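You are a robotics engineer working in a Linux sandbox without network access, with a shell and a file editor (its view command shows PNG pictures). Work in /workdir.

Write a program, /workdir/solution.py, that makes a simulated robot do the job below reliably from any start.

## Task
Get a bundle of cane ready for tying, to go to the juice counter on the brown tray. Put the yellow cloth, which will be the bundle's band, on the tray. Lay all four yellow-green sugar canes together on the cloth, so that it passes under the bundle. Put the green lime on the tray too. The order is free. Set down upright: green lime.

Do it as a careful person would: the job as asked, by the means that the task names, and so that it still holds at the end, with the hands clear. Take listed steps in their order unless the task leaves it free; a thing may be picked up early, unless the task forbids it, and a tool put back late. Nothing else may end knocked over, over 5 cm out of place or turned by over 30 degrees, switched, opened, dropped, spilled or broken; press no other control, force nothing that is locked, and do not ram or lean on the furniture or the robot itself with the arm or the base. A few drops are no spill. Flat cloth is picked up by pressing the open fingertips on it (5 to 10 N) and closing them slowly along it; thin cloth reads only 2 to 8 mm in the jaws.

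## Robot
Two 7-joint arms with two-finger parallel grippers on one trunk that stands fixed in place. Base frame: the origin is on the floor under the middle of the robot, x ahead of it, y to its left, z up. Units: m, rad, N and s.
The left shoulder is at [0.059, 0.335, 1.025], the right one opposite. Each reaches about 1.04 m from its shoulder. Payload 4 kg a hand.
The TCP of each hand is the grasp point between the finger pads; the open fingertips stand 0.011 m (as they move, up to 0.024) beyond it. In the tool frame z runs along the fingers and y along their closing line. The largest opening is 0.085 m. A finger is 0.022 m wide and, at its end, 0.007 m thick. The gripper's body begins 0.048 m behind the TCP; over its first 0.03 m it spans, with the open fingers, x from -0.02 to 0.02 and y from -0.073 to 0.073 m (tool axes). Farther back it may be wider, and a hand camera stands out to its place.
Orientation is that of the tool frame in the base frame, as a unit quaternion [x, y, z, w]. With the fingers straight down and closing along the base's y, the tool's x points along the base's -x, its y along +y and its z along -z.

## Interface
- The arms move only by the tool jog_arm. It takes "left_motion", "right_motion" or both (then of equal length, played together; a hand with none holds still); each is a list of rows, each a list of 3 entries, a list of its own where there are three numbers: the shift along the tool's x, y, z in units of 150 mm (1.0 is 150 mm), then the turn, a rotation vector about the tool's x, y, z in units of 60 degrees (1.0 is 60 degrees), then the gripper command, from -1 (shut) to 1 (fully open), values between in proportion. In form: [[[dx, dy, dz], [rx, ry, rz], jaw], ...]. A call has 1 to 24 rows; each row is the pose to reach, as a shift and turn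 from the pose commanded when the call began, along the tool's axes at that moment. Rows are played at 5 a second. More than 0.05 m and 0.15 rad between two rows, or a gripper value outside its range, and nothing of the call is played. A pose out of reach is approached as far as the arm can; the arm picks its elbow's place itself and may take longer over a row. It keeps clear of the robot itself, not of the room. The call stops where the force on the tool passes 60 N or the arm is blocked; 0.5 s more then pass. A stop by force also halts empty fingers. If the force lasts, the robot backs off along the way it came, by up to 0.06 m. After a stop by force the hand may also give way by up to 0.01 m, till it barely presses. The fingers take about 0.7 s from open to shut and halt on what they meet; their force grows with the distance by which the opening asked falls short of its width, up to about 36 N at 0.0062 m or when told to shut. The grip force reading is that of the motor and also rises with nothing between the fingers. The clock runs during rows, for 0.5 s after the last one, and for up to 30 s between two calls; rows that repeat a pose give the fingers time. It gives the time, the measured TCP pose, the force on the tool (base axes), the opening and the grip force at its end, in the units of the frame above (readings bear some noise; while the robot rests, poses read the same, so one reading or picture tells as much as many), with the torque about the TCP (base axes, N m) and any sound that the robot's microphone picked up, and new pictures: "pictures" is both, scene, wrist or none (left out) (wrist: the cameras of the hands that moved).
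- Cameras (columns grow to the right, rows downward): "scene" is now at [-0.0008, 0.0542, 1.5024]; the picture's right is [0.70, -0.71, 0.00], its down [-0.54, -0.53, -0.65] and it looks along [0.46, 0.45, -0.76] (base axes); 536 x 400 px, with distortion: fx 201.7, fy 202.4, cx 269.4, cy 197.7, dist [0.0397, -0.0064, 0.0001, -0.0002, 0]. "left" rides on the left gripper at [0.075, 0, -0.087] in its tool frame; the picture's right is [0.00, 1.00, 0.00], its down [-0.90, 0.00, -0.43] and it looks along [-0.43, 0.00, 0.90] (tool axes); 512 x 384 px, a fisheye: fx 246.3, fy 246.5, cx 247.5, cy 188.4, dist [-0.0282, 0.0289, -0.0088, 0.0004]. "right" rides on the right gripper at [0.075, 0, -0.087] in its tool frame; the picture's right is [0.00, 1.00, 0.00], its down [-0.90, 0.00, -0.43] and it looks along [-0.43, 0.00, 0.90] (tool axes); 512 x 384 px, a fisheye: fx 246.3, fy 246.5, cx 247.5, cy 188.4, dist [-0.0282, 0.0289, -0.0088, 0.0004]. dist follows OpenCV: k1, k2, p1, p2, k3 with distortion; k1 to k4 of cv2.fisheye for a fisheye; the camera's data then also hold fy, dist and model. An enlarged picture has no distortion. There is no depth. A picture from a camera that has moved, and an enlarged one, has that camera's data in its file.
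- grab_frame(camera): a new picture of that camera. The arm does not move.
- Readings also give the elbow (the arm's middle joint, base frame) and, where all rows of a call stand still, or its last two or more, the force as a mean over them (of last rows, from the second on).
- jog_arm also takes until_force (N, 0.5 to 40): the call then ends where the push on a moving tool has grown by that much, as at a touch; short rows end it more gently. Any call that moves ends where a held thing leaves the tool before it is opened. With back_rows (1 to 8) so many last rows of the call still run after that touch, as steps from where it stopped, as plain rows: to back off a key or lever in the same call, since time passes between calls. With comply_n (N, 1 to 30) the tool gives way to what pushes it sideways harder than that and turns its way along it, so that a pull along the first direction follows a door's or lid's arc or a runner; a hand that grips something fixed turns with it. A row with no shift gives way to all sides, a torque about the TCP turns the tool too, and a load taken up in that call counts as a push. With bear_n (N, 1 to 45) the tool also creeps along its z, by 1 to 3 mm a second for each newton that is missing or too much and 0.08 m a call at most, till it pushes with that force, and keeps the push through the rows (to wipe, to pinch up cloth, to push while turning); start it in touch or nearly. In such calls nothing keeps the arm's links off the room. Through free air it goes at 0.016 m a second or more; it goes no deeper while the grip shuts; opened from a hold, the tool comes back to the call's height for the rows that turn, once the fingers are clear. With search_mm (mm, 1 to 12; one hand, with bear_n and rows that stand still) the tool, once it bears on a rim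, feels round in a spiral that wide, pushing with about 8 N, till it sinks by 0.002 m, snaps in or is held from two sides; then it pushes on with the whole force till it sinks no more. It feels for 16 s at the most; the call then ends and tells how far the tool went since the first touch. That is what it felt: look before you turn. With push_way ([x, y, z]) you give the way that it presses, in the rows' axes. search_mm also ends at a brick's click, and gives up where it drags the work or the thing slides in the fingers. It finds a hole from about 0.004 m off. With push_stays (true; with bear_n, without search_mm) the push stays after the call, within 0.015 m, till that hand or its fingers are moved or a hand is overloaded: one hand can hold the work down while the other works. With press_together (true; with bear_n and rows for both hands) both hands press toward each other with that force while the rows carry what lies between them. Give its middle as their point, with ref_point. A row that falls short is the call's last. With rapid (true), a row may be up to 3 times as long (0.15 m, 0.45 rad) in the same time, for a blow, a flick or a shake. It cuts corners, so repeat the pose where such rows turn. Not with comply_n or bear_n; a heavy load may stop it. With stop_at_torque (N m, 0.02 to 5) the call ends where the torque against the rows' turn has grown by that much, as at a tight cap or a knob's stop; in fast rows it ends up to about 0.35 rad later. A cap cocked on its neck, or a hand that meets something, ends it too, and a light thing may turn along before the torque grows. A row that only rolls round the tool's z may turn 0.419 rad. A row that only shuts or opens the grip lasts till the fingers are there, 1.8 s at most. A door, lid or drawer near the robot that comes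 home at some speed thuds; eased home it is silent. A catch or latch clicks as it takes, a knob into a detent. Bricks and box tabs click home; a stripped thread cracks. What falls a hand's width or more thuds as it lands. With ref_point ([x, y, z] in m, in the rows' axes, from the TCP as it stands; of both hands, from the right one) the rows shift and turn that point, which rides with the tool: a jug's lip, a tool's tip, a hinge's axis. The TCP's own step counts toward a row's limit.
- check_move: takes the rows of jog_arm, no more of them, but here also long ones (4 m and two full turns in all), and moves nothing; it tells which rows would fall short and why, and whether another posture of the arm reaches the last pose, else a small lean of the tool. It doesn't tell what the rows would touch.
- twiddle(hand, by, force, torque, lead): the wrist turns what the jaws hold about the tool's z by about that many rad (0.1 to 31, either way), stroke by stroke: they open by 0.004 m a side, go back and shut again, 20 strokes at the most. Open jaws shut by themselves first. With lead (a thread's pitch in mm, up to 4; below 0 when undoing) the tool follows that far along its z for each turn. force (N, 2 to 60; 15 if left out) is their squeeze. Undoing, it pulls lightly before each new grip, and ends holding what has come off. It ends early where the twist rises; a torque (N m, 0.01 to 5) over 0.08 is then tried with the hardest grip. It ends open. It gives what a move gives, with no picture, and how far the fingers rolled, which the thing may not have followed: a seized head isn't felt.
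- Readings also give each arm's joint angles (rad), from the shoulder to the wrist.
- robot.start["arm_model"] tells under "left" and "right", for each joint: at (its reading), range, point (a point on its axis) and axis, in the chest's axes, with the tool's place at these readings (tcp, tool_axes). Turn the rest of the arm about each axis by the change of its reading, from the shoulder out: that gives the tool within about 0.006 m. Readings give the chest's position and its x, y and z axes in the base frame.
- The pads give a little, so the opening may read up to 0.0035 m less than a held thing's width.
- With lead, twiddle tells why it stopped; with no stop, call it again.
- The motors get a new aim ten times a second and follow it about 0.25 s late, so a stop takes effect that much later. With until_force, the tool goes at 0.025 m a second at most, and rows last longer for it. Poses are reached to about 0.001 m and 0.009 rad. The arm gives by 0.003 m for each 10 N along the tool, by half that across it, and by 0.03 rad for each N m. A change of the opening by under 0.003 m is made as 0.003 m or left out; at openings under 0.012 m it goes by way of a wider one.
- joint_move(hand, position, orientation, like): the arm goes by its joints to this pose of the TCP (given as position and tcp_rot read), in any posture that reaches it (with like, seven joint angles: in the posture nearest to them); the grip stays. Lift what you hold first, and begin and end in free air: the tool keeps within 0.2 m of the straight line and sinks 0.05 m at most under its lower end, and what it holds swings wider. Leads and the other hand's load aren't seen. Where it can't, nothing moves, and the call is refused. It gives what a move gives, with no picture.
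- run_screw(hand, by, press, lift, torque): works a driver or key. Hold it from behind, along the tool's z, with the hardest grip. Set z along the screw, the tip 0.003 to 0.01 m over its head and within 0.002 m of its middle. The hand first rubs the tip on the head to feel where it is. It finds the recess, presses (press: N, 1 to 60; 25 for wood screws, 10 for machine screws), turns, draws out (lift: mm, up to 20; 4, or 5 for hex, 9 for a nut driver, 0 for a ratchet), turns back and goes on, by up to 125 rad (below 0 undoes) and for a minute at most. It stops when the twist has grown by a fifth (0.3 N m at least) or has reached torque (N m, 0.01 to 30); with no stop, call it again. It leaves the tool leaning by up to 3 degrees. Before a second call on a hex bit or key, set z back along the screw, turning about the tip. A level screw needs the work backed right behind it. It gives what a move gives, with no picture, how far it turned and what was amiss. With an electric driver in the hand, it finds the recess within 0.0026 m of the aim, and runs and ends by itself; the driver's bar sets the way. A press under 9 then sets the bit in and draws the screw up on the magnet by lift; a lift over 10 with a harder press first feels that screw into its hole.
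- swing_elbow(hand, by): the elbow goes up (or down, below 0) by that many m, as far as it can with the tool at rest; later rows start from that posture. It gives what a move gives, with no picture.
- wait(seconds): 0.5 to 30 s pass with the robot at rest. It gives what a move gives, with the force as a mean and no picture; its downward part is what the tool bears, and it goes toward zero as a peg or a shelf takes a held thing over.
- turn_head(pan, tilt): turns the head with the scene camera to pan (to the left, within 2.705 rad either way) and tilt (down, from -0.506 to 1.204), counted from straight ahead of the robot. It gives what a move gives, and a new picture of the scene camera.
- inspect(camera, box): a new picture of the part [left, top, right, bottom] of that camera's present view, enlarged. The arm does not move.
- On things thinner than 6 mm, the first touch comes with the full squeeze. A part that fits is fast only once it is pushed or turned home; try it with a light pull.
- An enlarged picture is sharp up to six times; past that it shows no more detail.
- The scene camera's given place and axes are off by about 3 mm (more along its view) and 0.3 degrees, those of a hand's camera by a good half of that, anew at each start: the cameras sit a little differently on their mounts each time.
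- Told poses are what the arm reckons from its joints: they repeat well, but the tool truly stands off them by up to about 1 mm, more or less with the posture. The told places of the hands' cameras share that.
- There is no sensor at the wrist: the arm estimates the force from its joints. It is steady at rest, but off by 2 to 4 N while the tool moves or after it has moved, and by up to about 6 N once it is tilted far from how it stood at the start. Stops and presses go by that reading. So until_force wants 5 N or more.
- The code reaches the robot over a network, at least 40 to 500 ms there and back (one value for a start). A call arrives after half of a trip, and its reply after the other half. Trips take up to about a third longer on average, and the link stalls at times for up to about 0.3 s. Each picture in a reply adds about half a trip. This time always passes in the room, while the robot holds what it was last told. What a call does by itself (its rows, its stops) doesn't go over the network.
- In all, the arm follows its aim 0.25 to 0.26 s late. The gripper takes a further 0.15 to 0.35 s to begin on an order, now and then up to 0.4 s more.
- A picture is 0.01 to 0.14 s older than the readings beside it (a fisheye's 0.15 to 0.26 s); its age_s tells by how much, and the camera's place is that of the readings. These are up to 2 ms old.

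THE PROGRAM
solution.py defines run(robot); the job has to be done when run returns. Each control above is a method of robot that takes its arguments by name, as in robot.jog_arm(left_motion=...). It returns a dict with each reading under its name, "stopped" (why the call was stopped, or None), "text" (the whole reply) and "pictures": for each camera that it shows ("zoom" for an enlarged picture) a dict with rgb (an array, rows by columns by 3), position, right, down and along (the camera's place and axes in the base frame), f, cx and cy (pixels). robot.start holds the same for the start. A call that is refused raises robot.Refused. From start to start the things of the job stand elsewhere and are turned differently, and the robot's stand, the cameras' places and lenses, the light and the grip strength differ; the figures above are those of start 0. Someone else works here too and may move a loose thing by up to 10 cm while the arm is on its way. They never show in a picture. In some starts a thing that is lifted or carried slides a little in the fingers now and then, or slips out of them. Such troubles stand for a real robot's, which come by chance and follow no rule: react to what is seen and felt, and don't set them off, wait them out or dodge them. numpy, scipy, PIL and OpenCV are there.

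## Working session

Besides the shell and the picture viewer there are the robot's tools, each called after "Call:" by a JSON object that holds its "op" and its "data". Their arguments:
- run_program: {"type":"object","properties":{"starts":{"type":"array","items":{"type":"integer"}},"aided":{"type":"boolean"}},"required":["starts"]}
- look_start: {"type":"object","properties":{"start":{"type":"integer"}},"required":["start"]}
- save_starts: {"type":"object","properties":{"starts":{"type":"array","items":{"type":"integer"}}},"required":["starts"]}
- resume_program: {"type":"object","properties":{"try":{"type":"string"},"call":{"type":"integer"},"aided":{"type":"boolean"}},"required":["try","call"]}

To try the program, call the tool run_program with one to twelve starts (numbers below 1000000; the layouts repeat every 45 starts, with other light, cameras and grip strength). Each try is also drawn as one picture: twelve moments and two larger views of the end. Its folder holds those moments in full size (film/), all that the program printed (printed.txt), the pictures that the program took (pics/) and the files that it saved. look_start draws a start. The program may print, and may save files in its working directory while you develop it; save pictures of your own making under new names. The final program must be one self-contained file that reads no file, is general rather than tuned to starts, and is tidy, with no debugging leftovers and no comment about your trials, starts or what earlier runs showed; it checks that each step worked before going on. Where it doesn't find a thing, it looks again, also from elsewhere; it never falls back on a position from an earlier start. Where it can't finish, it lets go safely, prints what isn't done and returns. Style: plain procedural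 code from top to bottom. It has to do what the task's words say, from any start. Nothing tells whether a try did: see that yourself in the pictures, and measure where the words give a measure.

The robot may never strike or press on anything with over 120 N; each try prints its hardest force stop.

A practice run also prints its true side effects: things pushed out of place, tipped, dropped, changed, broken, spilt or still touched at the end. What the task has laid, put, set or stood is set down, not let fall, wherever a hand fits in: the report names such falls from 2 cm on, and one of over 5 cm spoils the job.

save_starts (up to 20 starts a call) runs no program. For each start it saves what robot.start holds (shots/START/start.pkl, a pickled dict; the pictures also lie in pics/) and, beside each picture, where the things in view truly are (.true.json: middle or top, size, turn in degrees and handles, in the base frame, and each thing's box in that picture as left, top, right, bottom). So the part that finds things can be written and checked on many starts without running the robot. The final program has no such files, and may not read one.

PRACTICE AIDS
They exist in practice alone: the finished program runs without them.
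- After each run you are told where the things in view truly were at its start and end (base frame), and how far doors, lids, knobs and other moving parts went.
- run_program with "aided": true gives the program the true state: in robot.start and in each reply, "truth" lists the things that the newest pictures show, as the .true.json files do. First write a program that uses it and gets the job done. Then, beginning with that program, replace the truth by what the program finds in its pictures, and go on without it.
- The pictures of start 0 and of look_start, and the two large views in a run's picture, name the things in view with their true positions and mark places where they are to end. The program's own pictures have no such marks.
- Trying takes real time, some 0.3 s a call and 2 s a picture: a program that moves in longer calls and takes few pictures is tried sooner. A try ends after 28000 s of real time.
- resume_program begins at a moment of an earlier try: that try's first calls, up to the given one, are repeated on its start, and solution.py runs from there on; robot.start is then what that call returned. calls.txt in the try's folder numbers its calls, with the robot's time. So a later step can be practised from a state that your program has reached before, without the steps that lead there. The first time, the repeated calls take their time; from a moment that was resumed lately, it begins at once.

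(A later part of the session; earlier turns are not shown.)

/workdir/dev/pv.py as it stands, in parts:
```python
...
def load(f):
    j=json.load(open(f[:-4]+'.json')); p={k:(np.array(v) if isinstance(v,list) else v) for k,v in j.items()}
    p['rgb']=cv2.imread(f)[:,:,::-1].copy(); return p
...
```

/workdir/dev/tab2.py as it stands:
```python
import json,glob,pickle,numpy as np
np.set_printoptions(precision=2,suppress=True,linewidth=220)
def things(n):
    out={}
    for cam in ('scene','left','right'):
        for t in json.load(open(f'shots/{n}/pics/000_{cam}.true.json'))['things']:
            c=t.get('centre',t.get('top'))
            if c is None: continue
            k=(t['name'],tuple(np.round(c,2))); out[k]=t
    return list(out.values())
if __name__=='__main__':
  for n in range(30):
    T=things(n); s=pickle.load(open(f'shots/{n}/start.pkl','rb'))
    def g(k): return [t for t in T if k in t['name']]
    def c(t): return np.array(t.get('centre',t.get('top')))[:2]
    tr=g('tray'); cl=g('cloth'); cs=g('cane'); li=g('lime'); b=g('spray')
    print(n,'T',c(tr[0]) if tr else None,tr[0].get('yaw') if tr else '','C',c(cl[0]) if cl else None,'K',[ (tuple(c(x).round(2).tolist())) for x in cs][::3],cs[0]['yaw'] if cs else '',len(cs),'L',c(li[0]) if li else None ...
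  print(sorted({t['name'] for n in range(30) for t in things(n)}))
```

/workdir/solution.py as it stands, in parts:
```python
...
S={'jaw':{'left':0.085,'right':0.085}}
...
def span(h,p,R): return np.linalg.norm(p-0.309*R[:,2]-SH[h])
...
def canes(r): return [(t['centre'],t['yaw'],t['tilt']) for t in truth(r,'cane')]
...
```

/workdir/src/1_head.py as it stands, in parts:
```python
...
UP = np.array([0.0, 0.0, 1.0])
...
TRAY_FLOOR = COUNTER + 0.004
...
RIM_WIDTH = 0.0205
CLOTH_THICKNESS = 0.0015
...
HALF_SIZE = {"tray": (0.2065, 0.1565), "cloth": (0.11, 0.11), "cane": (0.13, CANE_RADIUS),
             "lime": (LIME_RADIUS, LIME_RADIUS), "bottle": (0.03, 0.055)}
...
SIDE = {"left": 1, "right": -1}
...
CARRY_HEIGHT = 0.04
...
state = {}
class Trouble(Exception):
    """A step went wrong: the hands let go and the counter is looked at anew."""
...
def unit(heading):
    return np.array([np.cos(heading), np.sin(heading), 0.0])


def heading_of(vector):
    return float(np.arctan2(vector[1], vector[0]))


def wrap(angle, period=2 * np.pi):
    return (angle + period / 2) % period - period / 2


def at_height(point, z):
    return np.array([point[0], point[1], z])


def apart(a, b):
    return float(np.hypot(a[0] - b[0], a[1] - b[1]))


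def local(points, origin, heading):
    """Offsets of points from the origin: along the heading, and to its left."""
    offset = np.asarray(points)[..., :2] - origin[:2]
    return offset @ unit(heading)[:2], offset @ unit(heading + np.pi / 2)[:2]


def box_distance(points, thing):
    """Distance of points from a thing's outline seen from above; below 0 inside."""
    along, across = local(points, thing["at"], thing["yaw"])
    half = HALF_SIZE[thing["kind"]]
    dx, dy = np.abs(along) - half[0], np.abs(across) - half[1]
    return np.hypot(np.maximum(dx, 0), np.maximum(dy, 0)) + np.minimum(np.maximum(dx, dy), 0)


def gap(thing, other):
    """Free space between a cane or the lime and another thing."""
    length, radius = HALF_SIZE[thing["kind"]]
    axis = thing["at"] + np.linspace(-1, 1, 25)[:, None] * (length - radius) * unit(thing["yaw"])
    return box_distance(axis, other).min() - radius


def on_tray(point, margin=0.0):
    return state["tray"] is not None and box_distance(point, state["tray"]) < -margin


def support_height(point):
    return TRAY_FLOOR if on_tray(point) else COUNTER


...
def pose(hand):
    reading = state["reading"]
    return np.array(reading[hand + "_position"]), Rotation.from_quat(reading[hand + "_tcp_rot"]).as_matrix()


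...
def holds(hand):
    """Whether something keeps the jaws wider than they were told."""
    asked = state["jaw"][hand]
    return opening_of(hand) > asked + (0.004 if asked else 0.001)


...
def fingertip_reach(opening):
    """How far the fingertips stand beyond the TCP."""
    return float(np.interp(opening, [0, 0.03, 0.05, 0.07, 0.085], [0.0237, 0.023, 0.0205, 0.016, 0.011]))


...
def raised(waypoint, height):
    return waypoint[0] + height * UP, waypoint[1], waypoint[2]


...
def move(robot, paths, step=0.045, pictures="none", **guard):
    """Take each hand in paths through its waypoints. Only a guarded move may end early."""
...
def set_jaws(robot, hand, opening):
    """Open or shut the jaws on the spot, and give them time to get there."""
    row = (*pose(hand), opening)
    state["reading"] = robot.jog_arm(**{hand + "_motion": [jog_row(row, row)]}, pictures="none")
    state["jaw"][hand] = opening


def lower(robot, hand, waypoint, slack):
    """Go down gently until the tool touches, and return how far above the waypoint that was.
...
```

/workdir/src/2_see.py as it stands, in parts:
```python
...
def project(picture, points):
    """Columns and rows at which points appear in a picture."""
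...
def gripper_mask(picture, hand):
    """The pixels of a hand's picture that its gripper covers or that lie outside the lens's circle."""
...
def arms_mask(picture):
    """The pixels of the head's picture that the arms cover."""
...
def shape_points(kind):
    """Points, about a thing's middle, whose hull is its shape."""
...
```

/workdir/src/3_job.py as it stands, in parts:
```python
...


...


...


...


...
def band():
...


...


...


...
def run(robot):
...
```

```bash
            cv2.circle(mask, (int(column), int(row)), int(0.06 * picture["f"] / depth), 1, -1)
    return mask


def latest_picture(camera):
    """That camera's picture in the last reading, made ready for top_view."""
    picture = dict(state["reading"]["pictures"][camera])
    picture["smooth"] = cv2.GaussianBlur(picture["rgb"].astype(np.float32), (0, 0), 0.6)
    picture["cast"] = state["cast"][camera] = colour_cast(picture["smooth"], state["cast"].get(camera))
    picture["hidden"] = arms_mask(picture) if camera == "scene" else gripper_mask(picture, camera)
    return picture


def top_view(''')
a=s.index('def find_canes')
s=s[:a]+'''def settled(thing, eye):
    """A cane or the lime, moved along the line of sight until it rests on what is under it."""
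    z = support_height(thing["at"]) + HALF_SIZE[thing["kind"]][1]
    return dict(thing, at=eye + (thing["at"] - eye) * (z - eye[2]) / (thing["at"][2] - eye[2]))


def find_canes(picture, near, reach):
    view = top_view(picture, at_height(near, support_height(near) + CANE_RADIUS), reach + 0.16,
                    0.0015 + reach / 300)
    mask, cover = cleaned(view, "cane"), np.zeros_like(view["known"])
    canes = []
    for _ in range(CANES + 2):
        if mask.sum() * view["cell"] ** 2 < 0.002:
            break
        place, share = best_match(view, "cane", mask, cover)
        cane = fit_outline(view, "cane", mask, cover, place) if share > 0.2 else None
        if cane is None:
            break
        mask = cv2.morphologyEx((mask & ~cane["cells"]).astype(np.uint8), cv2.MORPH_OPEN,
                                disc(0.011, view["cell"])) > 0
        if cane["shown"] > 0.35 and cane["missing"] < 0.3:
            canes.append(settled(cane, view["eye"]))
    return canes


def find_lime(picture, near, reach):
    view = top_view(picture, at_height(near, support_height(near) + LIME_RADIUS), reach + 0.06,
                    0.001 + reach / 300)
    count, labels, stats, _ = cv2.connectedComponentsWithStats(cleaned(view, "lime").astype(np.uint8))
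    limes = []
    for label in range(1, count):
        if not 0.0007 < stats[label, cv2.CC_STAT_AREA] * view["cell"] ** 2 < 0.007:
            continue
        blob = np.zeros(labels.shape, np.uint8)
        cv2.fillConvexPoly(blob, cv2.convexHull(cv2.findNonZero((labels == label).astype(np.uint8))), 1)
        place = np.array([*view["points"][blob > 0].mean(axis=0)[:2], 0.0])
        lime = fit_outline(view, "lime", blob > 0, np.zeros_like(view["known"]), place)
        if lime and lime["shown"] > 0.4 and lime["missing"] < 0.3 and lime["spill"] < 0.1:
            limes.append(settled(lime, view["eye"]))
    return min(limes, key=lambda lime: lime["missing"] + lime["spill"], default=None)


def find_bottle(picture, near, reach):
    """The spray bottle, from the lower edge of its teal label."""
    view = top_view(picture, at_height(near, COUNTER + 0.012), reach, 0.003)
    points = view["points"][cleaned(view, "label")]
    if len(points) < 150:
        return None
    distance = np.linalg.norm(points - view["eye"], axis=1)
    front = points[distance < np.percentile(distance, 1) + 0.025].mean(axis=0)
    foot = at_height(front + 0.008 * unit(heading_of(front - view["eye"])), COUNTER)
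    return {"kind": "bottle", "at": foot, "yaw": state["axis"]}


'''
open('/workdir/src/2_see.py','w').write(s)
EOF
cat > src/3_job.py <<'EOF'
# ---------------------------------------------------------------- keeping track of the things

def look(robot, hand, waypoint):
    move(robot, {hand: way_to(hand, waypoint)}, pictures="wrist")
    return latest_picture(hand)


def note_tray(tray):
    """Keep the tray, the hand that works at it, and the axis of it along which the canes are to lie."""
    if state["placer"] is None:
        state["placer"] = min(SIDE, key=lambda hand: apart(tray["at"], state["shoulder"][hand]))
        state["axis"] = radial(state["placer"], tray["at"])
    state["tray"] = tray
    state["axis"] += wrap(tray["yaw"] - state["axis"], np.pi / 2)


def note_canes(found, looked_at):
    """Put the canes found in place of the remembered ones, at the places where looked_at is true."""
    found = [cane for cane in found if looked_at(cane["at"])]
    state["canes"] = found + [cane for cane in state["canes"] if not looked_at(cane["at"])
                              and all(apart(cane["at"], new["at"]) > 0.025 for new in found)]
    return found


def note_unknown(picture):
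    """Take from a wide view the things whose places are not known."""
    near, reach = 0.72 * unit(state["ahead"]), 0.55
    tray = None if state["tray"] else find_tray(picture, near, reach)
    if tray and tray["shown"] > 0.4:
        note_tray(tray)
    cloth = None if state["cloth"] else find_cloth(picture, near, reach)
    if cloth and cloth["area"] > 0.25:
        state["cloth"] = cloth
    state["lime"] = state["lime"] or find_lime(picture, near, reach)
    for cane in find_canes(picture, near, reach):
        if not on_tray(cane["at"]) and all(apart(cane["at"], known["at"]) > 0.03 for known in state["canes"]):
            state["canes"].append(cane)


def search(robot, kind):
    """Look over the counter from one place after another until a thing of that kind is found."""
    canes_known = len(state["canes"])
    for camera, turn in (("scene", 0), ("left", 0.4), ("right", -0.4), ("scene", 0.5), ("scene", -0.5),
                         ("left", 0), ("right", 0)):
        move(robot, {hand: way_to(hand, standby(hand)) for hand in SIDE})
        if camera == "scene":
            state["reading"] = robot.turn_head(pan=state["ahead"] + turn, tilt=0.75)
            note_unknown(latest_picture(camera))
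        else:
            target = at_height(0.72 * unit(state["ahead"] + turn), COUNTER)
            note_unknown(look(robot, camera, looking_at(camera, target, radial(camera, target), 0.6, 0.42)))
        if len(state["canes"]) > canes_known if kind == "cane" else state[kind]:
            return
    raise Trouble(f"no {kind} is to be seen")


def look_at_tray(robot):
    """Clear the hands, with one of them over the tray, and note what lies on it."""
    for _ in range(4):
        if state["tray"] is None:
            search(robot, "tray")
        hand, expected = state["placer"], state["tray"]["at"]
        target = at_height(expected - 0.04 * unit(state["axis"]), COUNTER)
        paths = {hand: way_to(hand, looking_at(hand, target, state["axis"], 0.44, 0.34))}
        if np.linalg.norm(pose(OTHER[hand])[0] - standby(OTHER[hand])[0]) > 0.02:
            paths[OTHER[hand]] = way_to(OTHER[hand], standby(OTHER[hand]))
        move(robot, paths, pictures="wrist")
        picture = latest_picture(hand)
        tray = state["tray"] = find_tray(picture, expected, 0.15)
        if tray:
            note_tray(tray)
            if apart(tray["at"], expected) < 0.04:
                break
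    else:
        raise Trouble("the tray is not where it seemed to be")
    cloth, lime = find_cloth(picture, tray["at"], 0.2), find_lime(picture, tray["at"], 0.22)
    for kind, found in (("cloth", cloth), ("lime", lime)):
        if found and on_tray(found["at"], -0.04):
            state[kind] = found
        elif state[kind] and on_tray(state[kind]["at"]):
            state[kind] = None
    note_canes(find_canes(picture, tray["at"], 0.2), lambda point: on_tray(point, -0.03))


def found_again(picture, thing):
    """The thing as a close picture shows it. Someone may have moved it, or it may have rolled."""
    near = thing["at"]
    if thing["kind"] == "cane":
        canes = note_canes(find_canes(picture, near, 0.13), lambda point: apart(point, near) < 0.13)
        found = min((cane for cane in canes if not is_laid(cane)), key=lambda cane: apart(cane["at"], near),
                    default=None)
    elif thing["kind"] == "lime":
        found = state["lime"] = find_lime(picture, near, 0.15)
    else:
        found = state["cloth"] = find_cloth(picture, near, 0.15)
    if found is None:
        raise Trouble(f"the {thing['kind']} is not where it was")
    return found


# ---------------------------------------------------------------- the places on the tray

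def tray_axes():
    """Unit vectors along the laid canes, and across them away from the side that they come from."""
    return unit(state["axis"]), SIDE[state["placer"]] * unit(state["axis"] + np.pi / 2)


def tray_point(along, across, z):
    ahead, aside = tray_axes()
    return at_height(state["tray"]["at"] + along * ahead + across * aside, z)


def tray_is_crosswise():
    """Whether the canes lie along the tray's short side, which they only just fit."""
    return abs(wrap(state["tray"]["yaw"] - state["axis"], np.pi)) > np.pi / 4


def cloth_goal():
    return tray_point(*((0, -0.06) if tray_is_crosswise() else (0.04, 0)), TRAY_FLOOR + CLOTH_THICKNESS)


def lime_goal():
    along = 0.05 if apart(state["tray"]["at"], state["shoulder"][state["placer"]]) < 0.7 else -0.03
    place = (along, 0.125) if tray_is_crosswise() else (-0.145, 0.075)
    return {"kind": "lime", "at": tray_point(*place, TRAY_FLOOR + LIME_RADIUS), "yaw": 0.0}


def band():
    """Middle and half width of the cloth where the canes' middles are to lie; None if it is not there."""
    cloth = state["cloth"]
    if cloth is None or not on_tray(cloth["middle"], 0.06):
        return None
    along = 0 if tray_is_crosswise() else np.clip(local(cloth["at"], state["tray"]["at"], state["axis"])[0], 0, 0.045)
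    line = [tray_point(along, across, TRAY_FLOOR + CLOTH_THICKNESS) for across in np.arange(-0.19, 0.19, 0.002)]
    outline = cloth["outline"].astype(np.float32)
    chord = [point for point in line if cv2.pointPolygonTest(outline, (point[0], point[1]), False) > 0]
    return ((chord[0] + chord[-1]) / 2, apart(chord[0], chord[-1]) / 2) if len(chord) > 70 else None


def band_offsets(thing):
    """How far a thing lies from the band's middle, along and across the canes."""
    offset = thing["at"] - band()[0]
    return tuple(offset @ axis for axis in tray_axes())


def is_laid(cane):
    """Whether a cane lies straight across the cloth, inside the rim. A few corrections have to do."""
    if band() is None:
        return False
    along, across = band_offsets(cane)
    skew = abs(wrap(cane["yaw"] - state["axis"], np.pi))
    play = (0.009 if tray_is_crosswise() else 0.015) if state["corrections"] < 4 else 0.04
    return abs(across) < band()[1] - 0.012 and abs(along) < play and skew < 0.15


def free_slot(cane):
    """The farthest place on the band with room for this cane and the fingers; None if there is none."""
    middle, half_width = band()
    others = [other for other in state["canes"] if other is not cane]
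    for across in np.arange(min(1.5 * SLOT_PITCH, half_width - 0.016), 0.016 - min(half_width, 0.1), -0.002):
        slot = {"kind": "cane", "at": middle + across * tray_axes()[1] + CANE_RADIUS * UP, "yaw": state["axis"]}
        if all(box_distance(slot["at"], other) > SLOT_PITCH - CANE_RADIUS - 0.002 and gap(slot, other) > 0.004
               for other in others):
            return slot
    return None


def cloth_is_done():
    if band() is None or not all(on_tray(point) for point in state["cloth"]["outline"]):
        return False
    cloth = state["cloth"]
    square = abs(wrap(cloth["yaw"] - state["axis"], np.pi / 2)) < 0.2 and apart(cloth["at"], cloth_goal()) < 0.025
    return square or state["slides"] >= 3 or any(is_laid(cane) for cane in state["canes"])


def lime_is_done():
    """Whether the lime lies on the tray's floor and leaves room for the bundle."""
    lime = state["lime"]
    if lime is None or not on_tray(lime["at"], RIM_WIDTH + 0.015):
        return False
    along, across = band_offsets(lime) if band() else (1, 1)
    return abs(across) > 0.13 or abs(along) > 0.168


def canes_are_done():
    across = [band_offsets(cane)[1] for cane in state["canes"] if is_laid(cane)]
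    return len(across) >= CANES and np.ptp(across) < (CANES - 1) * 2 * CANE_RADIUS + 0.01


# ---------------------------------------------------------------- the cloth

def press_on(robot, hand, point, rotation, opening):
    """Set the fingertips lightly on the surface at the point."""
    waypoint = tips_at(point, rotation, opening)
    move(robot, {hand: [raised(waypoint, 0.05), raised(waypoint, 0.014)]})
    if lower(robot, hand, raised(waypoint, -0.012), 0.017) > 0.035:
        raise Trouble("something is under the fingertips")


def slide(robot, hand, start, end, heading, turn, opening):
    """Press the fingertips on what lies at start and take it along to end, turning it on the way."""
    tilt = max(least_tilt(hand, start, heading - turn / 2, 0.15), least_tilt(hand, end, heading + turn / 2, 0.15))
    if tilt > MOST_TILT:
        raise Trouble("that is out of reach")
    press_on(robot, hand, start, tool_frame(heading - turn / 2, tilt), opening)
    path = [tips_at(start + share * (end - start), tool_frame(heading + (share - 0.5) * turn, tilt), opening)
            for share in np.linspace(0.1, 1, 10)]
    height = pose(hand)[0][2] - path[0][0][2]
    move(robot, {hand: [raised(waypoint, height) for waypoint in path]}, bear_n=5)


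def corner_of(cloth, way):
    """The cloth's farthest point that way."""
    outline = cloth["outline"]
    return at_height(outline[np.argmax(outline @ way[:2])], cloth["at"][2])


def plan_pinch(hand, cloth, end):
    """The way to a corner on the side toward end, and the heading and tilt that close along its diagonal."""
    plans = []
    for preference, slant in ((0, 0.5), (0.3, -0.5)):
        way = unit(heading_of(end - cloth["middle"]) + slant * SIDE[hand])
        corner = corner_of(cloth, way)
        heading = radial(hand, corner)
        heading += wrap(heading_of(corner - cloth["middle"]) + np.pi / 2 - heading, np.pi)
        tilt = least_tilt(hand, corner, heading, 0.15)
        plans.append((tilt + preference, way, heading, tilt))
    cost, way, heading, tilt = min(plans, key=lambda plan: plan[0])
    if cost == np.inf:
        raise Trouble("the cloth is out of reach")
    return way, heading, tilt


def draw_cloth(robot):
    """Pinch the cloth by a corner and draw it over the rim onto the tray."""
    hand, near = state["placer"], state["cloth"]["middle"]
    picture = look(robot, hand, looking_at(hand, near - 0.03 * unit(radial(hand, near)), radial(hand, near), 0.44, 0.3))
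    cloth = found_again(picture, state["cloth"])
    if apart(cloth["middle"], near) > 0.04:
        return
    end = tray_point(local(cloth_goal(), state["tray"]["at"], state["axis"])[0], 0.095, TRAY_FLOOR + 0.008)
    way, heading, tilt = plan_pinch(hand, cloth, end)
    corner, rotation = corner_of(cloth, way), tool_frame(heading, tilt)
    diagonal = heading_of(corner - cloth["middle"])
    start = corner - PINCH_INSET * unit(diagonal)
    picture = look(robot, hand, tips_at(start - 0.065 * rotation[:, 2], rotation, 0.03))
    if apart(corner_of(found_again(picture, cloth), way), corner) > 0.015:
        raise Trouble("the cloth has been moved")

    press_on(robot, hand, start, rotation, 0.03)
    state["holder"] = hand
    move(robot, {hand: [(*pose(hand), opening) for opening in (0.02, 0.01, 0.0)]}, bear_n=7)
    if not holds(hand):
        raise Trouble("the pinch caught no cloth")

    turn = wrap(heading_of(tray_axes()[1]) - diagonal)
    path = [leaning(hand, at_height(start + share * (end - start), z), heading + turn * min(1, 1.3 * share))
            for share, z in ((0, COUNTER + 0.085), (0.3, COUNTER + 0.085), (0.65, TRAY_RIM + 0.012), (1, end[2]))]
    move(robot, {hand: path}, step=0.025)
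    set_jaws(robot, hand, 0.04)
    state["holder"] = None


def place_cloth(robot):
    """One step toward the cloth lying square on the tray."""
    if state["cloth"] is None:
        search(robot, "cloth")
        return
    hand, cloth = state["placer"], state["cloth"]
    if on_tray(cloth["middle"], RIM_WIDTH + 0.06) and state["slides"] < 3:
        state["slides"] += 1
        turn = wrap(state["axis"] - cloth["yaw"], np.pi / 2)
        slide(robot, hand, cloth["at"], cloth_goal(), radial(hand, cloth["at"]), turn, FULL_OPENING)
    else:
        state["slides"] = 0
        draw_cloth(robot)


# ---------------------------------------------------------------- carrying a cane or the lime

def heading_for(hand, thing):
    heading = radial(hand, thing["at"])
    return heading + wrap(thing["yaw"] - heading, np.pi) if thing["kind"] == "cane" else heading


def tilt_for(hand, thing):
    return least_tilt(hand, thing["at"], heading_for(hand, thing), LEAST_TILT[thing["kind"]])


def gripping(thing, heading, tilt, opening):
    """Waypoint with the pads at the thing's middle and the fingertips just clear of what it rests on."""
    radius, rotation = HALF_SIZE[thing["kind"]][1], tool_frame(heading, tilt)
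    depth = min(0.018, (radius - 0.003 - HALF_FINGER * np.sin(tilt)) / np.cos(tilt))
    return thing["at"] + (depth - fingertip_reach(2 * radius)) * rotation[:, 2], rotation, opening


def neighbours(thing):
    return [other for other in state["canes"] + [state["lime"], state["bottle"]] if other and other is not thing]


def finger_room(cane):
    """Free space beside a cane's middle."""
    return min([box_distance(cane["at"], other) for other in neighbours(cane)] + [0.1]) - CANE_RADIUS


def hand_room(lime, heading):
    """Free space round a hand that takes the lime; only the bottle is tall enough to meet its body."""
    outline = [(0.01, 0.042), (-0.02, 0.046), (-0.035, 0.066), (-0.07, 0.073), (-0.12, 0.06), (-0.2, 0.06)]
    points = np.array([lime["at"] + ahead * unit(heading) + side * aside * unit(heading + np.pi / 2)
                       for ahead, aside in outline for side in (-1, 1)])
    return min([box_distance(points if other["kind"] == "bottle" else points[:4], other).min()
                for other in neighbours(lime)] + [0.1])


def relay_place(thing, goal):
    """A free place on the counter, on the way to the tray, that suits both hands."""
    places = []
    for share in np.arange(0.1, 0.9, 0.04):
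        point = thing["at"] + share * (cloth_goal() - thing["at"])
        place = dict(goal, at=at_height(point, COUNTER + HALF_SIZE[thing["kind"]][1]))
        if all(gap(place, other) > 0.04 for other in neighbours(thing) + [state["tray"]]):
            spread = max(apart(point, state["shoulder"][hand]) for hand in SIDE)
            places.append((sum(tilt_for(hand, place) for hand in SIDE) + 0.3 * spread, place))
    return min(places, key=lambda option: option[0])[1] if places else None


def plan_carry(thing, goal, ready_hand=None):
    """The hand, heading and tilt to take a thing with, and where that hand is to set it down."""
    placer, lowest = state["placer"], LEAST_TILT[thing["kind"]]
    options = [(placer, goal, 0.0)]
    relay = relay_place(thing, goal)
    if relay:
        options.append((OTHER[placer], relay, 0.28 + max(tilt_for(placer, relay), tilt_for(placer, goal)) - lowest))
    plans = []
    for hand, end, extra in options:
        for turn in np.arange(-0.8, 0.81, 0.2) if thing["kind"] == "lime" else [0.0]:
            heading = heading_for(hand, thing) + turn
            tilt = max(least_tilt(hand, thing["at"], heading, lowest), tilt_for(hand, end))
            crowding = max(0, 0.02 - hand_room(thing, heading)) if thing["kind"] == "lime" else 0
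            cost = tilt + extra + 0.3 * abs(turn) + 30 * crowding - 0.15 * (hand == ready_hand)
            plans.append((cost, (hand, heading, tilt, end)))
    cost, plan = min(plans, key=lambda option: option[0])
    if cost == np.inf:
        raise Trouble(f"the {thing['kind']} is out of reach")
    return plan


def open_width(thing):
    """Opening that goes round the thing and between its neighbours."""
    if thing["kind"] == "lime":
        return 2 * LIME_RADIUS + 0.016
    return 2 * CANE_RADIUS + np.clip(finger_room(thing) - FINGER_THICKNESS, 0.006, 0.023)


def grasp(robot, hand, thing, heading, tilt):
    width = 2 * HALF_SIZE[thing["kind"]][1]
    waypoint = gripping(thing, heading, tilt, open_width(thing))
    move(robot, {hand: [raised(waypoint, width + 0.004)]})
    if lower(robot, hand, waypoint, 0.003) > 0.75 * width:
        raise Trouble(f"the fingers did not get round the {thing['kind']}")
    state["holder"] = hand
    set_jaws(robot, hand, width - 0.014)
    if not holds(hand) or abs(opening_of(hand) - width) > 0.009:
        raise Trouble(f"the {thing['kind']} is not rightly in the jaws")


def moved_with_tray(picture, goal):
    """The goal's new place if the picture shows that the tray has been moved, else None."""
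    old = state["tray"]
    new = find_tray(picture, old["at"], 0.12)
    if new is None or new["missing"] > 0.08:
        return None
    shift, turn = apart(new["at"], old["at"]), wrap(new["yaw"] - old["yaw"], np.pi)
    if (shift < 0.015 and abs(turn) < 0.08) or shift > 0.12 or abs(turn) > 0.6:
        return None
    note_tray(new)
    offset = Rotation.from_rotvec(turn * UP).apply(goal["at"] - old["at"])
    return dict(goal, at=new["at"] + offset, yaw=goal["yaw"] + turn)


def carry(robot, hand, thing, heading, tilt, end):
    """Take the gripped thing low over the counter to its end, level all the way, and set it down."""
    kind, grip = thing["kind"], state["jaw"][hand]
    level = max(thing["at"][2], end["at"][2] - 0.006) + CARRY_HEIGHT
    lifted = dict(thing, at=at_height(thing["at"], level))
    path = [gripping(lifted, heading, tilt, grip)]
    if kind == "lime" and not on_tray(thing["at"], -0.08):
        path.append(gripping(dict(lifted, at=lifted["at"] - 0.12 * unit(heading)), heading, tilt, grip))
    start = thing["at"]
    try:
        for _ in range(3):
            path.append(gripping(dict(end, at=at_height(end["at"], level)), heading_for(hand, end), tilt, grip))
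            move(robot, {hand: path}, step=0.03, pictures="wrist" if on_tray(end["at"]) else "none")
            if not holds(hand):
                raise Trouble(f"the {kind} has slipped out")
            moved = on_tray(end["at"]) and moved_with_tray(latest_picture(hand), end)
            if not moved:
                break
            end, path = moved, []
        lower(robot, hand, raised(gripping(end, heading_for(hand, end), tilt, grip), -0.004), 0.009)
    finally:
        start = pose(hand)[0]
        thing.update(at=at_height(start, support_height(start) + HALF_SIZE[kind][1]),
                     yaw=heading_of(pose(hand)[1][:, 0]))
    set_jaws(robot, hand, 2 * HALF_SIZE[kind][1] + (0.014 if kind == "lime" or not on_tray(start) else 0.006))
    state["holder"] = None


def roll_apart(robot, hand, cane):
    """Draw a cane away from the neighbour that leaves no room for a finger."""
    aside = unit(cane["yaw"] + np.pi / 2)
    top = cane["at"] + CANE_RADIUS * UP
    end = max((top + 0.025 * aside, top - 0.025 * aside),
              key=lambda point: min(box_distance(point, other) for other in neighbours(cane)))
    slide(robot, hand, top, end, heading_for(hand, cane), 0.0, 0.0)


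def bring(robot, thing, goal):
    """Carry a thing to its goal on the tray, or else to where the hand at the tray reaches it."""
    hand, heading, tilt, _ = plan_carry(thing, goal)
    picture = look(robot, hand, looking_at(hand, thing["at"], heading, tilt, 0.28))
    if thing["kind"] == "lime":
        state["bottle"] = find_bottle(picture, thing["at"], 0.22) or state["bottle"]
    thing = found_again(picture, thing)
    for _ in range(3):
        chosen, heading, tilt, end = plan_carry(thing, goal, hand)
        if chosen != hand:
            return
        if thing["kind"] == "cane" and finger_room(thing) < FINGER_THICKNESS + 0.002:
            roll_apart(robot, hand, thing)
            return
        above = raised(gripping(thing, heading, tilt, open_width(thing)), 0.06)
        move(robot, {hand: [above]}, pictures="wrist")
        before, thing = thing, found_again(latest_picture(hand), thing)
        if apart(thing["at"], before["at"]) < 0.012:
            break
    else:
        raise Trouble(f"the {thing['kind']} does not lie still")
    if thing["kind"] == "cane":
        heading = heading_for(hand, thing)
    grasp(robot, hand, thing, heading, tilt)
    carry(robot, hand, thing, heading, tilt, end)


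def place_lime(robot):
    """One step toward the lime standing on the tray."""
    if state["lime"] is None:
        search(robot, "lime")
    else:
        bring(robot, state["lime"], lime_goal())


def push_together(robot, canes):
    """Close the gaps between the laid canes with the shut fingertips, from one side and then the other."""
    hand, aside = state["placer"], tray_axes()[1]
    middle = at_height(band()[0], TRAY_FLOOR + 0.006)
    across = np.array([band_offsets(cane)[1] for cane in canes])
    centre = np.clip(across.mean(), -0.015, 0.015)
    for side, slack in ((-1, 0.004), (1, -0.006)):
        outer = max(side * across) + CANE_RADIUS + FINGER_THICKNESS
        inner = side * centre + len(canes) * CANE_RADIUS + FINGER_THICKNESS + slack
        if inner > outer - 0.002:
            continue
        start, end = middle + side * (outer + 0.011) * aside, middle + side * inner * aside
        tilt = min(least_tilt(hand, start, state["axis"], 0.15), MOST_TILT)
        rotation = tool_frame(state["axis"], tilt)
        move(robot, {hand: way_to(hand, tips_at(start + 0.06 * UP, rotation, 0)) + [tips_at(start + 0.03 * UP, rotation, 0)]})
        if lower(robot, hand, tips_at(start, rotation, 0), 0.003) > 0.012:
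            raise Trouble("there is no room beside the canes")
        move(robot, {hand: [tips_at(end, rotation, 0)]}, step=0.005, until_force=15)
        move(robot, {hand: [(pose(hand)[0] + 0.01 * side * aside, rotation, 0)]})


def place_canes(robot):
    """One step toward the four canes lying together on the cloth."""
    laid = [cane for cane in state["canes"] if is_laid(cane)]
    loose = [cane for cane in state["canes"] if not is_laid(cane)]
    if len(laid) >= CANES:
        push_together(robot, laid)
    elif not loose:
        search(robot, "cane")
    else:
        cane = min(loose, key=lambda cane: apart(cane["at"], band()[0]) + (finger_room(cane) < FINGER_THICKNESS))
        slot = free_slot(cane)
        if slot is None and laid:
            push_together(robot, laid)
        elif slot is None:
            raise Trouble("there is no room on the cloth")
        else:
            correcting = on_tray(cane["at"], RIM_WIDTH)
            bring(robot, cane, slot)
            state["corrections"] += correcting


# ---------------------------------------------------------------- the job

def let_go(robot):
    """Set down on the spot whatever a hand still holds, and open it."""
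    hand, state["holder"] = state["holder"], None
    if hand is None or not holds(hand):
        return
    position, rotation, opening = here(hand)
    tips = position + fingertip_reach(opening) * rotation[:, 2]
    lower(robot, hand, tips_at(at_height(tips, COUNTER), rotation, opening), 1.0)
    set_jaws(robot, hand, min(opening_of(hand) + 0.02, FULL_OPENING))


def run(robot):
    start = robot.start
    shoulders = {hand: np.add(start["chest position"], start["arm_model"][hand]["joints"][1]["point"]) for hand in SIDE}
    state.update(reading=start, shoulder=shoulders, ahead=start["head pan, tilt"][0], cast={},
                 jaw=dict.fromkeys(SIDE, FULL_OPENING), holder=None, placer=None, axis=None,
                 tray=None, cloth=None, lime=None, bottle=None, canes=[], slides=0, corrections=0)
    parts = [("the cloth on the tray", cloth_is_done, place_cloth),
             ("the lime on the tray", lime_is_done, place_lime),
             ("the canes together on the cloth", canes_are_done, place_canes)]
    tries_left = {place_cloth: 12, place_lime: 8, place_canes: 26}
    undone, troubles = parts, 0
    while troubles < 16:
        try:
            let_go(robot)
            look_at_tray(robot)
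            undone = [part for part in parts if not part[1]()]
            steps = [step for _, _, step in undone if tries_left[step] and (step is not place_canes or band())]
            if not steps:
                break
            tries_left[steps[0]] -= 1
            steps[0](robot)
        except (Trouble, robot.Refused) as trouble:
            print(f"{trouble}; looking again")
            troubles += 1
    try:
        let_go(robot)
        move(robot, {hand: way_to(hand, standby(hand)) for hand in SIDE})
    except (Trouble, robot.Refused) as trouble:
        print(f"the hands could not be drawn back: {trouble}")
    print("not done: " + ", ".join(name for name, _, _ in undone) if undone else "done")
EOF
python3 - <<'EOF'
import pickle
s=pickle.load(open('/workdir/shots/3/start.pkl','rb')); print(list(s)); m=s['arm_model']['left']; print({k:(v if k!='joints' else '...') for k,v in m.items()})
EOF
```

```text
['stopped', 'text', 't', 'left_position', 'left_tcp_rot', 'left_ft_force', 'left_torque', 'left_opening', 'left_grip_force', 'left_joint angles', 'left_elbow', 'right_position', 'right_tcp_rot', 'right_ft_force', 'right_torque', 'right_opening', 'right_grip_force', 'right_joint angles', 'right_elbow', 'chest position', 'chest axes', 'head pan, tilt', 'pictures', 'arm_model']
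{'at': [0.05847, 0.2693, -0.52185, 1.29556, 0.13334, 1.61024, 2.58274], 'range': [[-3.05433, 3.05433], [-2.19911, 2.19911], [-3.05433, 3.05433], [0.03491, 2.53073], [-3.05433, 3.05433], [-2.04204, 2.04204], [-3.05433, 3.05433]], 'point': [[0.06, 0.33, -0.1284], [0.0603, 0.3354, 0.0], [0.1166, 0.3385, 0.2028], [0.1691, 0.3298, 0.4064], [0.3422, 0.214, 0.4156], [0.4318, 0.1577, 0.4198], [0.4318, 0.1575, 0.2524]], 'axis': [[0.0, 0.0, -1.0], [0.0585, 0.9983, 0.0], [0.2656, -0.0156, 0.9639], [0.5304, 0.8373, -0.1327], [0.8469, -0.5302, 0.04], [0.5306, 0.8476, 0.0002], [0.0005, -0.0001, -1.0]], 'slides': [False, False, False, False, False, False, False], 'tcp': [0.4319, 0.1575, 0.1103], 'tool_axes': [[-1.0, 0.0006, -0.0005], [0.0006, 1.0, -0.0001], [0.0005, -0.0001, -1.0]]}
```

```bash
cd /workdir; python3 - <<'EOF'
s=open('src/3_job.py').read()
def rep(a,b):
    global s
    assert s.count(a)==1,(s.count(a),a); s=s.replace(a,b)
rep('''start["arm_model"][hand]["joints"][1]["point"])''','''start["arm_model"][hand]["point"][1])''')
rep('''        found = min((cane for cane in canes if not is_laid(cane)), key=lambda cane: apart(cane["at"], near),
                    default=None)
''','''        canes = [cane for cane in canes if apart(cane["at"], near) < 0.02 or not is_laid(cane)]
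        found = min(canes, key=lambda cane: apart(cane["at"], near), default=None)
''')
rep('''    along = 0 if tray_is_crosswise() else np.clip(local(cloth["at"], state["tray"]["at"], state["axis"])[0], 0, 0.045)
    line = [tray_point(along, across, TRAY_FLOOR + CLOTH_THICKNESS) for across in np.arange(-0.19, 0.19, 0.002)]
''','''    line = cloth_goal() + np.arange(-0.2, 0.25, 0.002)[:, None] * tray_axes()[1]
''')
rep('''    if band() is None or not all(on_tray(point) for point in state["cloth"]["outline"]):
        return False
    cloth = state["cloth"]
    square = abs(wrap(cloth["yaw"] - state["axis"], np.pi / 2)) < 0.2 and apart(cloth["at"], cloth_goal()) < 0.025
    return square or state["slides"] >= 3 or any(is_laid(cane) for cane in state["canes"])
''','''    """Whether the cloth lies square in its place, or as near to that as sliding it gets, or under a cane."""
    cloth = state["cloth"]
    if band() is None:
        return False
    inside = all(on_tray(point) for point in cloth["outline"])
    square = abs(wrap(cloth["yaw"] - state["axis"], np.pi / 2)) < 0.2 and apart(cloth["at"], cloth_goal()) < 0.025
    return (inside and (square or state["slides"] >= 3)) or any(is_laid(cane) for cane in state["canes"])
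''')
rep('''    if lower(robot, hand, waypoint, 0.003) > 0.75 * width:
        raise Trouble(f"the fingers did not get round the {thing['kind']}")
''','''    short = lower(robot, hand, waypoint, 0.003)
    if short > 0.75 * width:
        raise Trouble(f"the fingers did not get round the {thing['kind']}")
    thing["at"] = thing["at"] + max(short, 0) * UP
''')
a=s.index('def carry('); b=s.index('def roll_apart')
s=s[:a]+'''def carry(robot, hand, thing, heading, tilt, end):
    """Take the gripped thing low over the counter to its end, level all the way, and set it down."""
    kind, grip = thing["kind"], state["jaw"][hand]
    lifted = dict(thing, at=thing["at"] + CARRY_HEIGHT * UP)
    path = [gripping(lifted, heading, tilt, grip)]
    behind = local(thing["at"], state["tray"]["at"], state["axis"])[0] - 0.15
    if kind == "lime" and behind > 0:  # first come out from between the things at the back
        path.append(gripping(dict(lifted, at=lifted["at"] - min(behind, 0.14) * unit(heading)), heading, tilt, grip))
    try:
        for _ in range(3):
            heading = heading_for(hand, end)
            path.append(gripping(dict(end, at=at_height(end["at"], lifted["at"][2])), heading, tilt, grip))
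            move(robot, {hand: path}, step=0.03, pictures="wrist" if on_tray(end["at"]) else "none")
            if not holds(hand):
                raise Trouble(f"the {kind} has slipped out")
            landing, path = gripping(end, heading, tilt, grip), []
            end = on_tray(end["at"]) and moved_with_tray(latest_picture(hand), end)
            if not end:
                break
        lower(robot, hand, raised(landing, -0.004), 0.009)
    finally:
        position, rotation = pose(hand)
        thing.update(at=at_height(position, support_height(position) + HALF_SIZE[kind][1]),
                     yaw=heading_of(rotation[:, 0]))
    set_jaws(robot, hand, open_width(thing))
    state["holder"] = None


'''+s[b:]
rep('''            correcting = on_tray(cane["at"], RIM_WIDTH)
            bring(robot, cane, slot)
            state["corrections"] += correcting
''','''            state["corrections"] += int(on_tray(cane["at"], RIM_WIDTH))
            bring(robot, cane, slot)
''')
open('src/3_job.py','w').write(s)
EOF
cat > dev/build.sh <<'EOF'
#!/bin/bash
cd /workdir; cat src/1_head.py src/2_see.py src/3_job.py > solution.py
[ -n "$1" ] && cat "$@" >> solution.py
python3 -m pyflakes solution.py 2>/dev/null; wc -l solution.py
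EOF
chmod +x dev/build.sh; dev/build.sh
cat > dev/mock.py <<'EOF'
import sys,pickle,json,time,importlib,numpy as np,cv2
sys.path[:0]=['/workdir','/workdir/dev']
from scipy.spatial.transform import Rotation as Rot
from tab2 import things
import solution as S
from solution import unit,UP,at_height,wrap,apart,local,box_distance,heading_of
class Refused(Exception): pass
class Mock:
    Refused=Refused
    def __init__(m,n,seed=0,slip=0,mv=0,verbose=False):
        m.rng=np.random.default_rng(seed); m.slip=slip; m.mv=mv; m.v=verbose
        m.start=pickle.load(open(f'/workdir/shots/{n}/start.pkl','rb')); T=things(n); g=lambda k:[t for t in T if k in t['name']]
        c=lambda t:np.array(t.get('centre',t.get('top')),float)
        ky=np.radians(g('cane')[0]['yaw']+90); C=c(g('cloth')[0]); m.ky=ky; m.C0=C.copy(); U,V=unit(ky),unit(ky+np.pi/2)
        m.cloth=dict(kind='cloth',at=C,yaw=ky); m.canes=[dict(kind='cane',at=at_height(C+0.103*U-v*V,0.9143),yaw=ky) for v in (0.16,0.225,0.29,0.352)]
        t=g('tray'); m.tray=dict(kind='tray',at=c(t[0]),yaw=np.radians(t[0]['yaw'])+np.pi/2) if t else dict(kind='tray',at=C+0.013*U+0.34*V,yaw=ky+np.pi/2)
        m.lime=dict(kind='lime',at=c(g('lime')[0]),yaw=0); m.bottle=dict(kind='bottle',at=at_height(C+0.348*U+0.05*V,0.9),yaw=ky)
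        m.h={h:dict(p=np.array(m.start[h+'_position']),R=Rot.from_quat(m.start[h+'_tcp_rot']).as_matrix(),w=0.085,q=m.start[h+'_joint angles'][6],held=None) for h in S.SIDE}
        m.t=0; m.calls=0; m.pics=0; m.head=list(m.start['head pan, tilt']); m.log=[]; m.moved=set(); m.minb=1; m.span=[1,0]; m.qmax=0
    def sup(m,p): return 0.904 if box_distance(p,m.tray)<0 else 0.9
    def render(m,cam):
        m.pics+=1; p=dict(m.start['pictures'][cam])
        if cam=='scene':
            a,t=m.head; p['along']=unit(a)*np.cos(t)-UP*np.sin(t); p['right']=-unit(a+np.pi/2); p['down']=np.cross(p['along'],p['right'])
        else:
            H=m.h[cam]; R=H['R']; p['position']=H['p']+R@S.CAMERA_AT; p['along']=R@[-0.431,0,0.9024]; p['right']=R[:,1]; p['down']=R@[-0.9024,0,-0.431]
        im=np.full(p['rgb'].shape,110,np.uint8)
        def poly(P,col):
            P=np.vstack([np.linspace(a,b,8) for a,b in zip(P,np.roll(P,-1,0))])
            if ((P-p['position'])@p['along']).min()<0.0: return
            cv2.fillPoly(im,[np.round(np.column_stack(S.project(p,P))*8).astype(np.int32)],col,cv2.LINE_AA,3)
        def hull(P,col):
            if ((P-p['position'])@p['along']).min()<0.01: return
            cv2.fillConvexPoly(im,cv2.convexHull(np.round(np.column_stack(S.project(p,P))*8).astype(np.int32)),col,cv2.LINE_AA,3)
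        def w(t,P,z): return Rot.from_rotvec(UP*t['yaw']).apply(P)+at_height(t['at'],z)
        poly(w(m.tray,S.shape_points('tray'),0.916),(110,70,52)); poly(w(m.cloth,S.shape_points('cloth'),m.sup(m.cloth['at'])+0.0015),(230,190,30))
        poly(w(m.bottle,np.array([[-0.03,-0.04,0.015],[-0.03,0.04,0.015],[-0.03,0.04,0.08],[-0.03,-0.04,0.08]]),0.9),(20,110,110))
        ring=S.shape_points('cane')[:24]*[0,.97,.97]
        for c in m.canes:
            for x in np.arange(-0.13,0.129,0.026): hull(w(c,np.vstack([ring+[x,0,0],ring+[x+0.026,0,0]]),c['at'][2]),(160,160,80))
        hull(w(m.lime,S.shape_points('lime'),m.lime['at'][2]),(60,120,25))
        keep=S.state.get('reading'); S.state['reading']=m.read()
        mask=S.arms_mask(p) if cam=='scene' else cv2.erode(S.gripper_mask(p,cam),np.ones((5,5))); S.state['reading']=keep
        im[mask>0]=40; p['rgb']=np.clip(im+m.rng.normal(0,2,im.shape),0,255).astype(np.uint8); return p
    def read(m,stopped=None):
        r={'t':m.t,'stopped':stopped,'head pan, tilt':m.head,'pictures':{}}
        for h,H in m.h.items():
            sh=np.array([0.059,0.335*S.SIDE[h],1.025])
            r.update({h+'_position':H['p'].tolist(),h+'_tcp_rot':Rot.from_matrix(H['R']).as_quat().tolist(),h+'_opening':H['w'],h+'_joint angles':[0]*6+[H['q']],h+'_elbow':((sh+H['p'])/2+0.3*UP).tolist(),h+'_ft_force':[0,0,0]})
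        return r
    def turn_head(m,pan,tilt):
        m.head=[pan,tilt]; m.t+=1; m.calls+=1; r=m.read(); r['pictures']['scene']=m.render('scene'); return r
    def free(m,t):
        oth=[o for o in m.canes+[m.lime,m.bottle] if o is not t]
        return all(S.gap(t,o)>0.001 for o in oth) if t['kind'] in('cane','lime') else True
    def drop(m,t):
        t['at']=at_height(t['at'],m.sup(t['at'])+S.HALF_SIZE[t['kind']][1])
        for k in range(200):
            if m.free(t): break
            t['at']=t['at']+m.rng.normal(0,0.004,3)*[1,1,0]
    def step(m,h,p,R,w,guard):
        H=m.h[h]; tip0=H['p']+H['R'][:,2]*S.fingertip_reach(H['w']); tip=p+R[:,2]*S.fingertip_reach(H['w']); held=H['held']; stop=None
        sp=np.linalg.norm(p-0.309*R[:,2]-[0.059,0.335*S.SIDE[h],1.025]); m.span=[min(m.span[0],sp),max(m.span[1],sp)]
        low=tip[2]-0.011*abs(R[2,0]); floor=m.sup(tip)+0.001; under=None
        if held is None:
            for c in m.canes:
                if any(box_distance(tip+s*R[:,1]*(H['w']/2+0.0035),c)<0.002 for s in(-1,1)) and tip0[2]>0.927: floor=c['at'][2]+0.0143; under=c
        pen=floor-low
        if held is not None and held[0]['kind']!='cloth': pen=max(pen,m.sup(tip)+S.HALF_SIZE[held[0]['kind']][1]-(p+R@held[1])[2])
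        if pen>0.002 and 'bear_n' not in guard:
            if not guard: m.log.append('HARD %s %.3f'%(h,pen))
            p=p+UP*pen; stop='touch' if guard else 'force limit'
        dy=wrap(heading_of(R[:,1])-heading_of(H['R'][:,1])); H['q']+=S.SIDE[h]*Rot.from_matrix(H['R'].T@R).as_rotvec()[2]; m.qmax=max(m.qmax,abs(H['q']))
        if held is None and 'bear_n' in guard and w==H['w'] or (held is None and 'bear_n' in guard and abs(w-H['w'])<1e-4):
            t=under or min(m.canes,key=lambda c:box_distance(tip0,c)); t=t if low>0.92 else m.cloth
            if box_distance(tip0,t)<0.01: t['at']=at_height(tip+Rot.from_rotvec(UP*dy).apply(t['at']-tip0),t['at'][2]); t['yaw']+=dy
        if held is None and H['w']<0.005 and low<0.92 and 'bear_n' not in guard:
            s=np.sign((tip-tip0)@R[:,1]) if apart(tip,tip0)>0.001 else 0; edge=0.007
            for c in sorted(m.canes,key=lambda c:s*(c['at']-tip)@R[:,1]) if s else []:
                d=s*(c['at']-tip)@R[:,1]
                if d>0 and abs((c['at']-tip)@unit(c['yaw']))<0.13 and d<edge+0.0143: c['at']=c['at']+s*R[:,1]*(edge+0.0143-d); edge+=0.0286
        H['p'],H['R']=p,R
        if held is not None:
            t=held[0]
            if t['kind']=='cloth':
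                d=at_height(t['at']-tip,0); L=np.linalg.norm(d)
                if L>0.125: a0=heading_of(t['at']-tip0); t['at']=at_height(tip+d/L*0.125,0.902); t['yaw']+=wrap(heading_of(d)-a0)
            else: t['at']=p+R@held[1]; t['yaw']+=dy
            if w>H['w']+0.002:
                H['held']=None; H['w']=w
                if t['kind']!='cloth':
                    f=t['at'][2]-m.sup(t['at'])-S.HALF_SIZE[t['kind']][1]
                    if f>0.006: m.log.append('FALL %.3f'%f)
                    m.drop(t)
            elif low>0.935 and m.rng.random()<m.slip:
                H['held']=None; H['w']=w; stop='thing left'; m.log.append('slip '+t['kind'])
                if t['kind']!='cloth': t['yaw']+=m.rng.normal(0,0.15); t['at']=t['at']+m.rng.normal(0,0.03 if t['kind']=='lime' else 0.006,3); m.drop(t)
        elif w<H['w']-1e-4:
            for t in m.canes+[m.lime]:
                r=S.HALF_SIZE[t['kind']][1]; o=R.T@(t['at']-tip)
                if abs(o[1])<H['w']/2-r+0.002 and w<2*r and low<t['at'][2] and (box_distance(tip,t)<0.005):
                    t['at']=t['at']-o[1]*R[:,1]; t['yaw']+=wrap(heading_of(R[:,0])-t['yaw'],np.pi); H['held']=(t,R.T@(t['at']-p)); H['w']=2*r-0.002; break
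            else:
                H['w']=w
                if w<0.001 and 'bear_n' in guard and box_distance(tip,m.cloth)<0 and low<0.91: H['held']=(m.cloth,None); H['w']=0.002
        else: H['w']=w
        for q in (tip+R[:,1]*s*(H['w']/2+0.01) for s in(-1,1)): m.minb=min(m.minb,box_distance(q,m.bottle))
        for k,t in enumerate(m.canes+[m.lime,m.cloth,m.tray]):
            if k not in m.moved and np.linalg.norm(tip-t['at'])<0.12:
                m.moved.add(k)
                if m.rng.random()<m.mv and box_distance(t['at'],m.tray)*(k!=6)>=0:
                    old=dict(t)
                    for _ in range(30):
                        d=unit(m.rng.uniform(0,6.3))*m.rng.uniform(0.04,0.1); t['at']=old['at']+d; t['yaw']=old['yaw']+m.rng.normal(0,0.15); u,v=local(t['at'],m.C0,m.ky)
                        if m.free(t) and -0.06<u<0.37 and v>-0.37 and (k==6 or (k==5 and box_distance(t['at'],m.tray)>0.11 and v>-0.04) or (k<5 and S.gap(t,m.tray)>0.01)): break
                    else: t.update(old); continue
                    m.log.append('moved '+t['kind'])
                    if k==6:
                        for o in m.canes+[m.lime,m.cloth]:
                            if box_distance(o['at'],old)<0: o['at']=at_height(t['at']+Rot.from_rotvec(UP*(t['yaw']-old['yaw'])).apply(o['at']-old['at']),o['at'][2]); o['yaw']+=t['yaw']-old['yaw']
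        return stop
    def jog_arm(m,pictures='both',left_motion=None,right_motion=None,**guard):
        M={h:r for h,r in(('left',left_motion),('right',right_motion)) if r}; n=len(list(M.values())[0]); assert 1<=n<=24 and all(len(r)==n for r in M.values())
        json.dumps(M); base={h:(m.h[h]['p'].copy(),m.h[h]['R'].copy()) for h in M}; prev=dict(base); stop=None; m.calls+=1
        for i in range(n):
            for h,rows in M.items():
                d,t,j=rows[i]; p=base[h][0]+base[h][1]@np.array(d)*0.15; R=base[h][1]@Rot.from_rotvec(np.array(t)*np.pi/3).as_matrix()
                assert np.linalg.norm(p-prev[h][0])<=0.05 and Rot.from_matrix(prev[h][1].T@R).magnitude()<=0.15,'row too long'
                prev[h]=(p,R); stop=m.step(h,p,R,(j+1)*0.0425,guard) or stop
            m.t+=0.2
            if stop: break
        m.t+=0.8; r=m.read(stop)
        if pictures=='wrist': r['pictures']={h:m.render(h) for h in M}
        return r
    def verdict(m):
        ax=m.canes[0]['yaw']; o=[local(c['at'],m.tray['at'],ax) for c in m.canes]
        ok=all(box_distance(c['at'],m.cloth)<0 for c in m.canes) and np.ptp([x[1] for x in o])<0.1 and box_distance(m.lime['at'],m.tray)<-0.03 and box_distance(m.cloth['at'],m.tray)<-0.1
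        return ('OK ' if ok else 'FAIL'),'t=%.0f calls=%d pics=%d'%(m.t,m.calls,m.pics),'span %.2f %.2f q7 %.1f bottle %.3f'%(*m.span,m.qmax,m.minb),m.log
if __name__=='__main__':
    slip,mv,seed=float(sys.argv[1]),float(sys.argv[2]),int(sys.argv[3])
    for n in map(int,sys.argv[4:]):
        S.state.clear(); m=Mock(n,seed*100+n,slip,mv); t0=time.time(); S.run(m); print(n,*m.verdict(),'%.0fs'%(time.time()-t0),flush=True)
EOF
timeout 550 python3 dev/mock.py 0 0 0 3 0 2 4
```

```text
1074 solution.py
done
3 OK  t=238 calls=107 pics=43 span 0.51 0.72 q7 2.5 bottle 0.060 [] 15s
done
0 OK  t=177 calls=76 pics=30 span 0.32 0.71 q7 2.4 bottle 0.072 [] 13s
done
2 OK  t=211 calls=89 pics=34 span 0.46 0.73 q7 2.7 bottle 0.054 [] 13s
done
4 OK  t=239 calls=107 pics=43 span 0.25 0.72 q7 2.5 bottle 0.047 [] 15s
```

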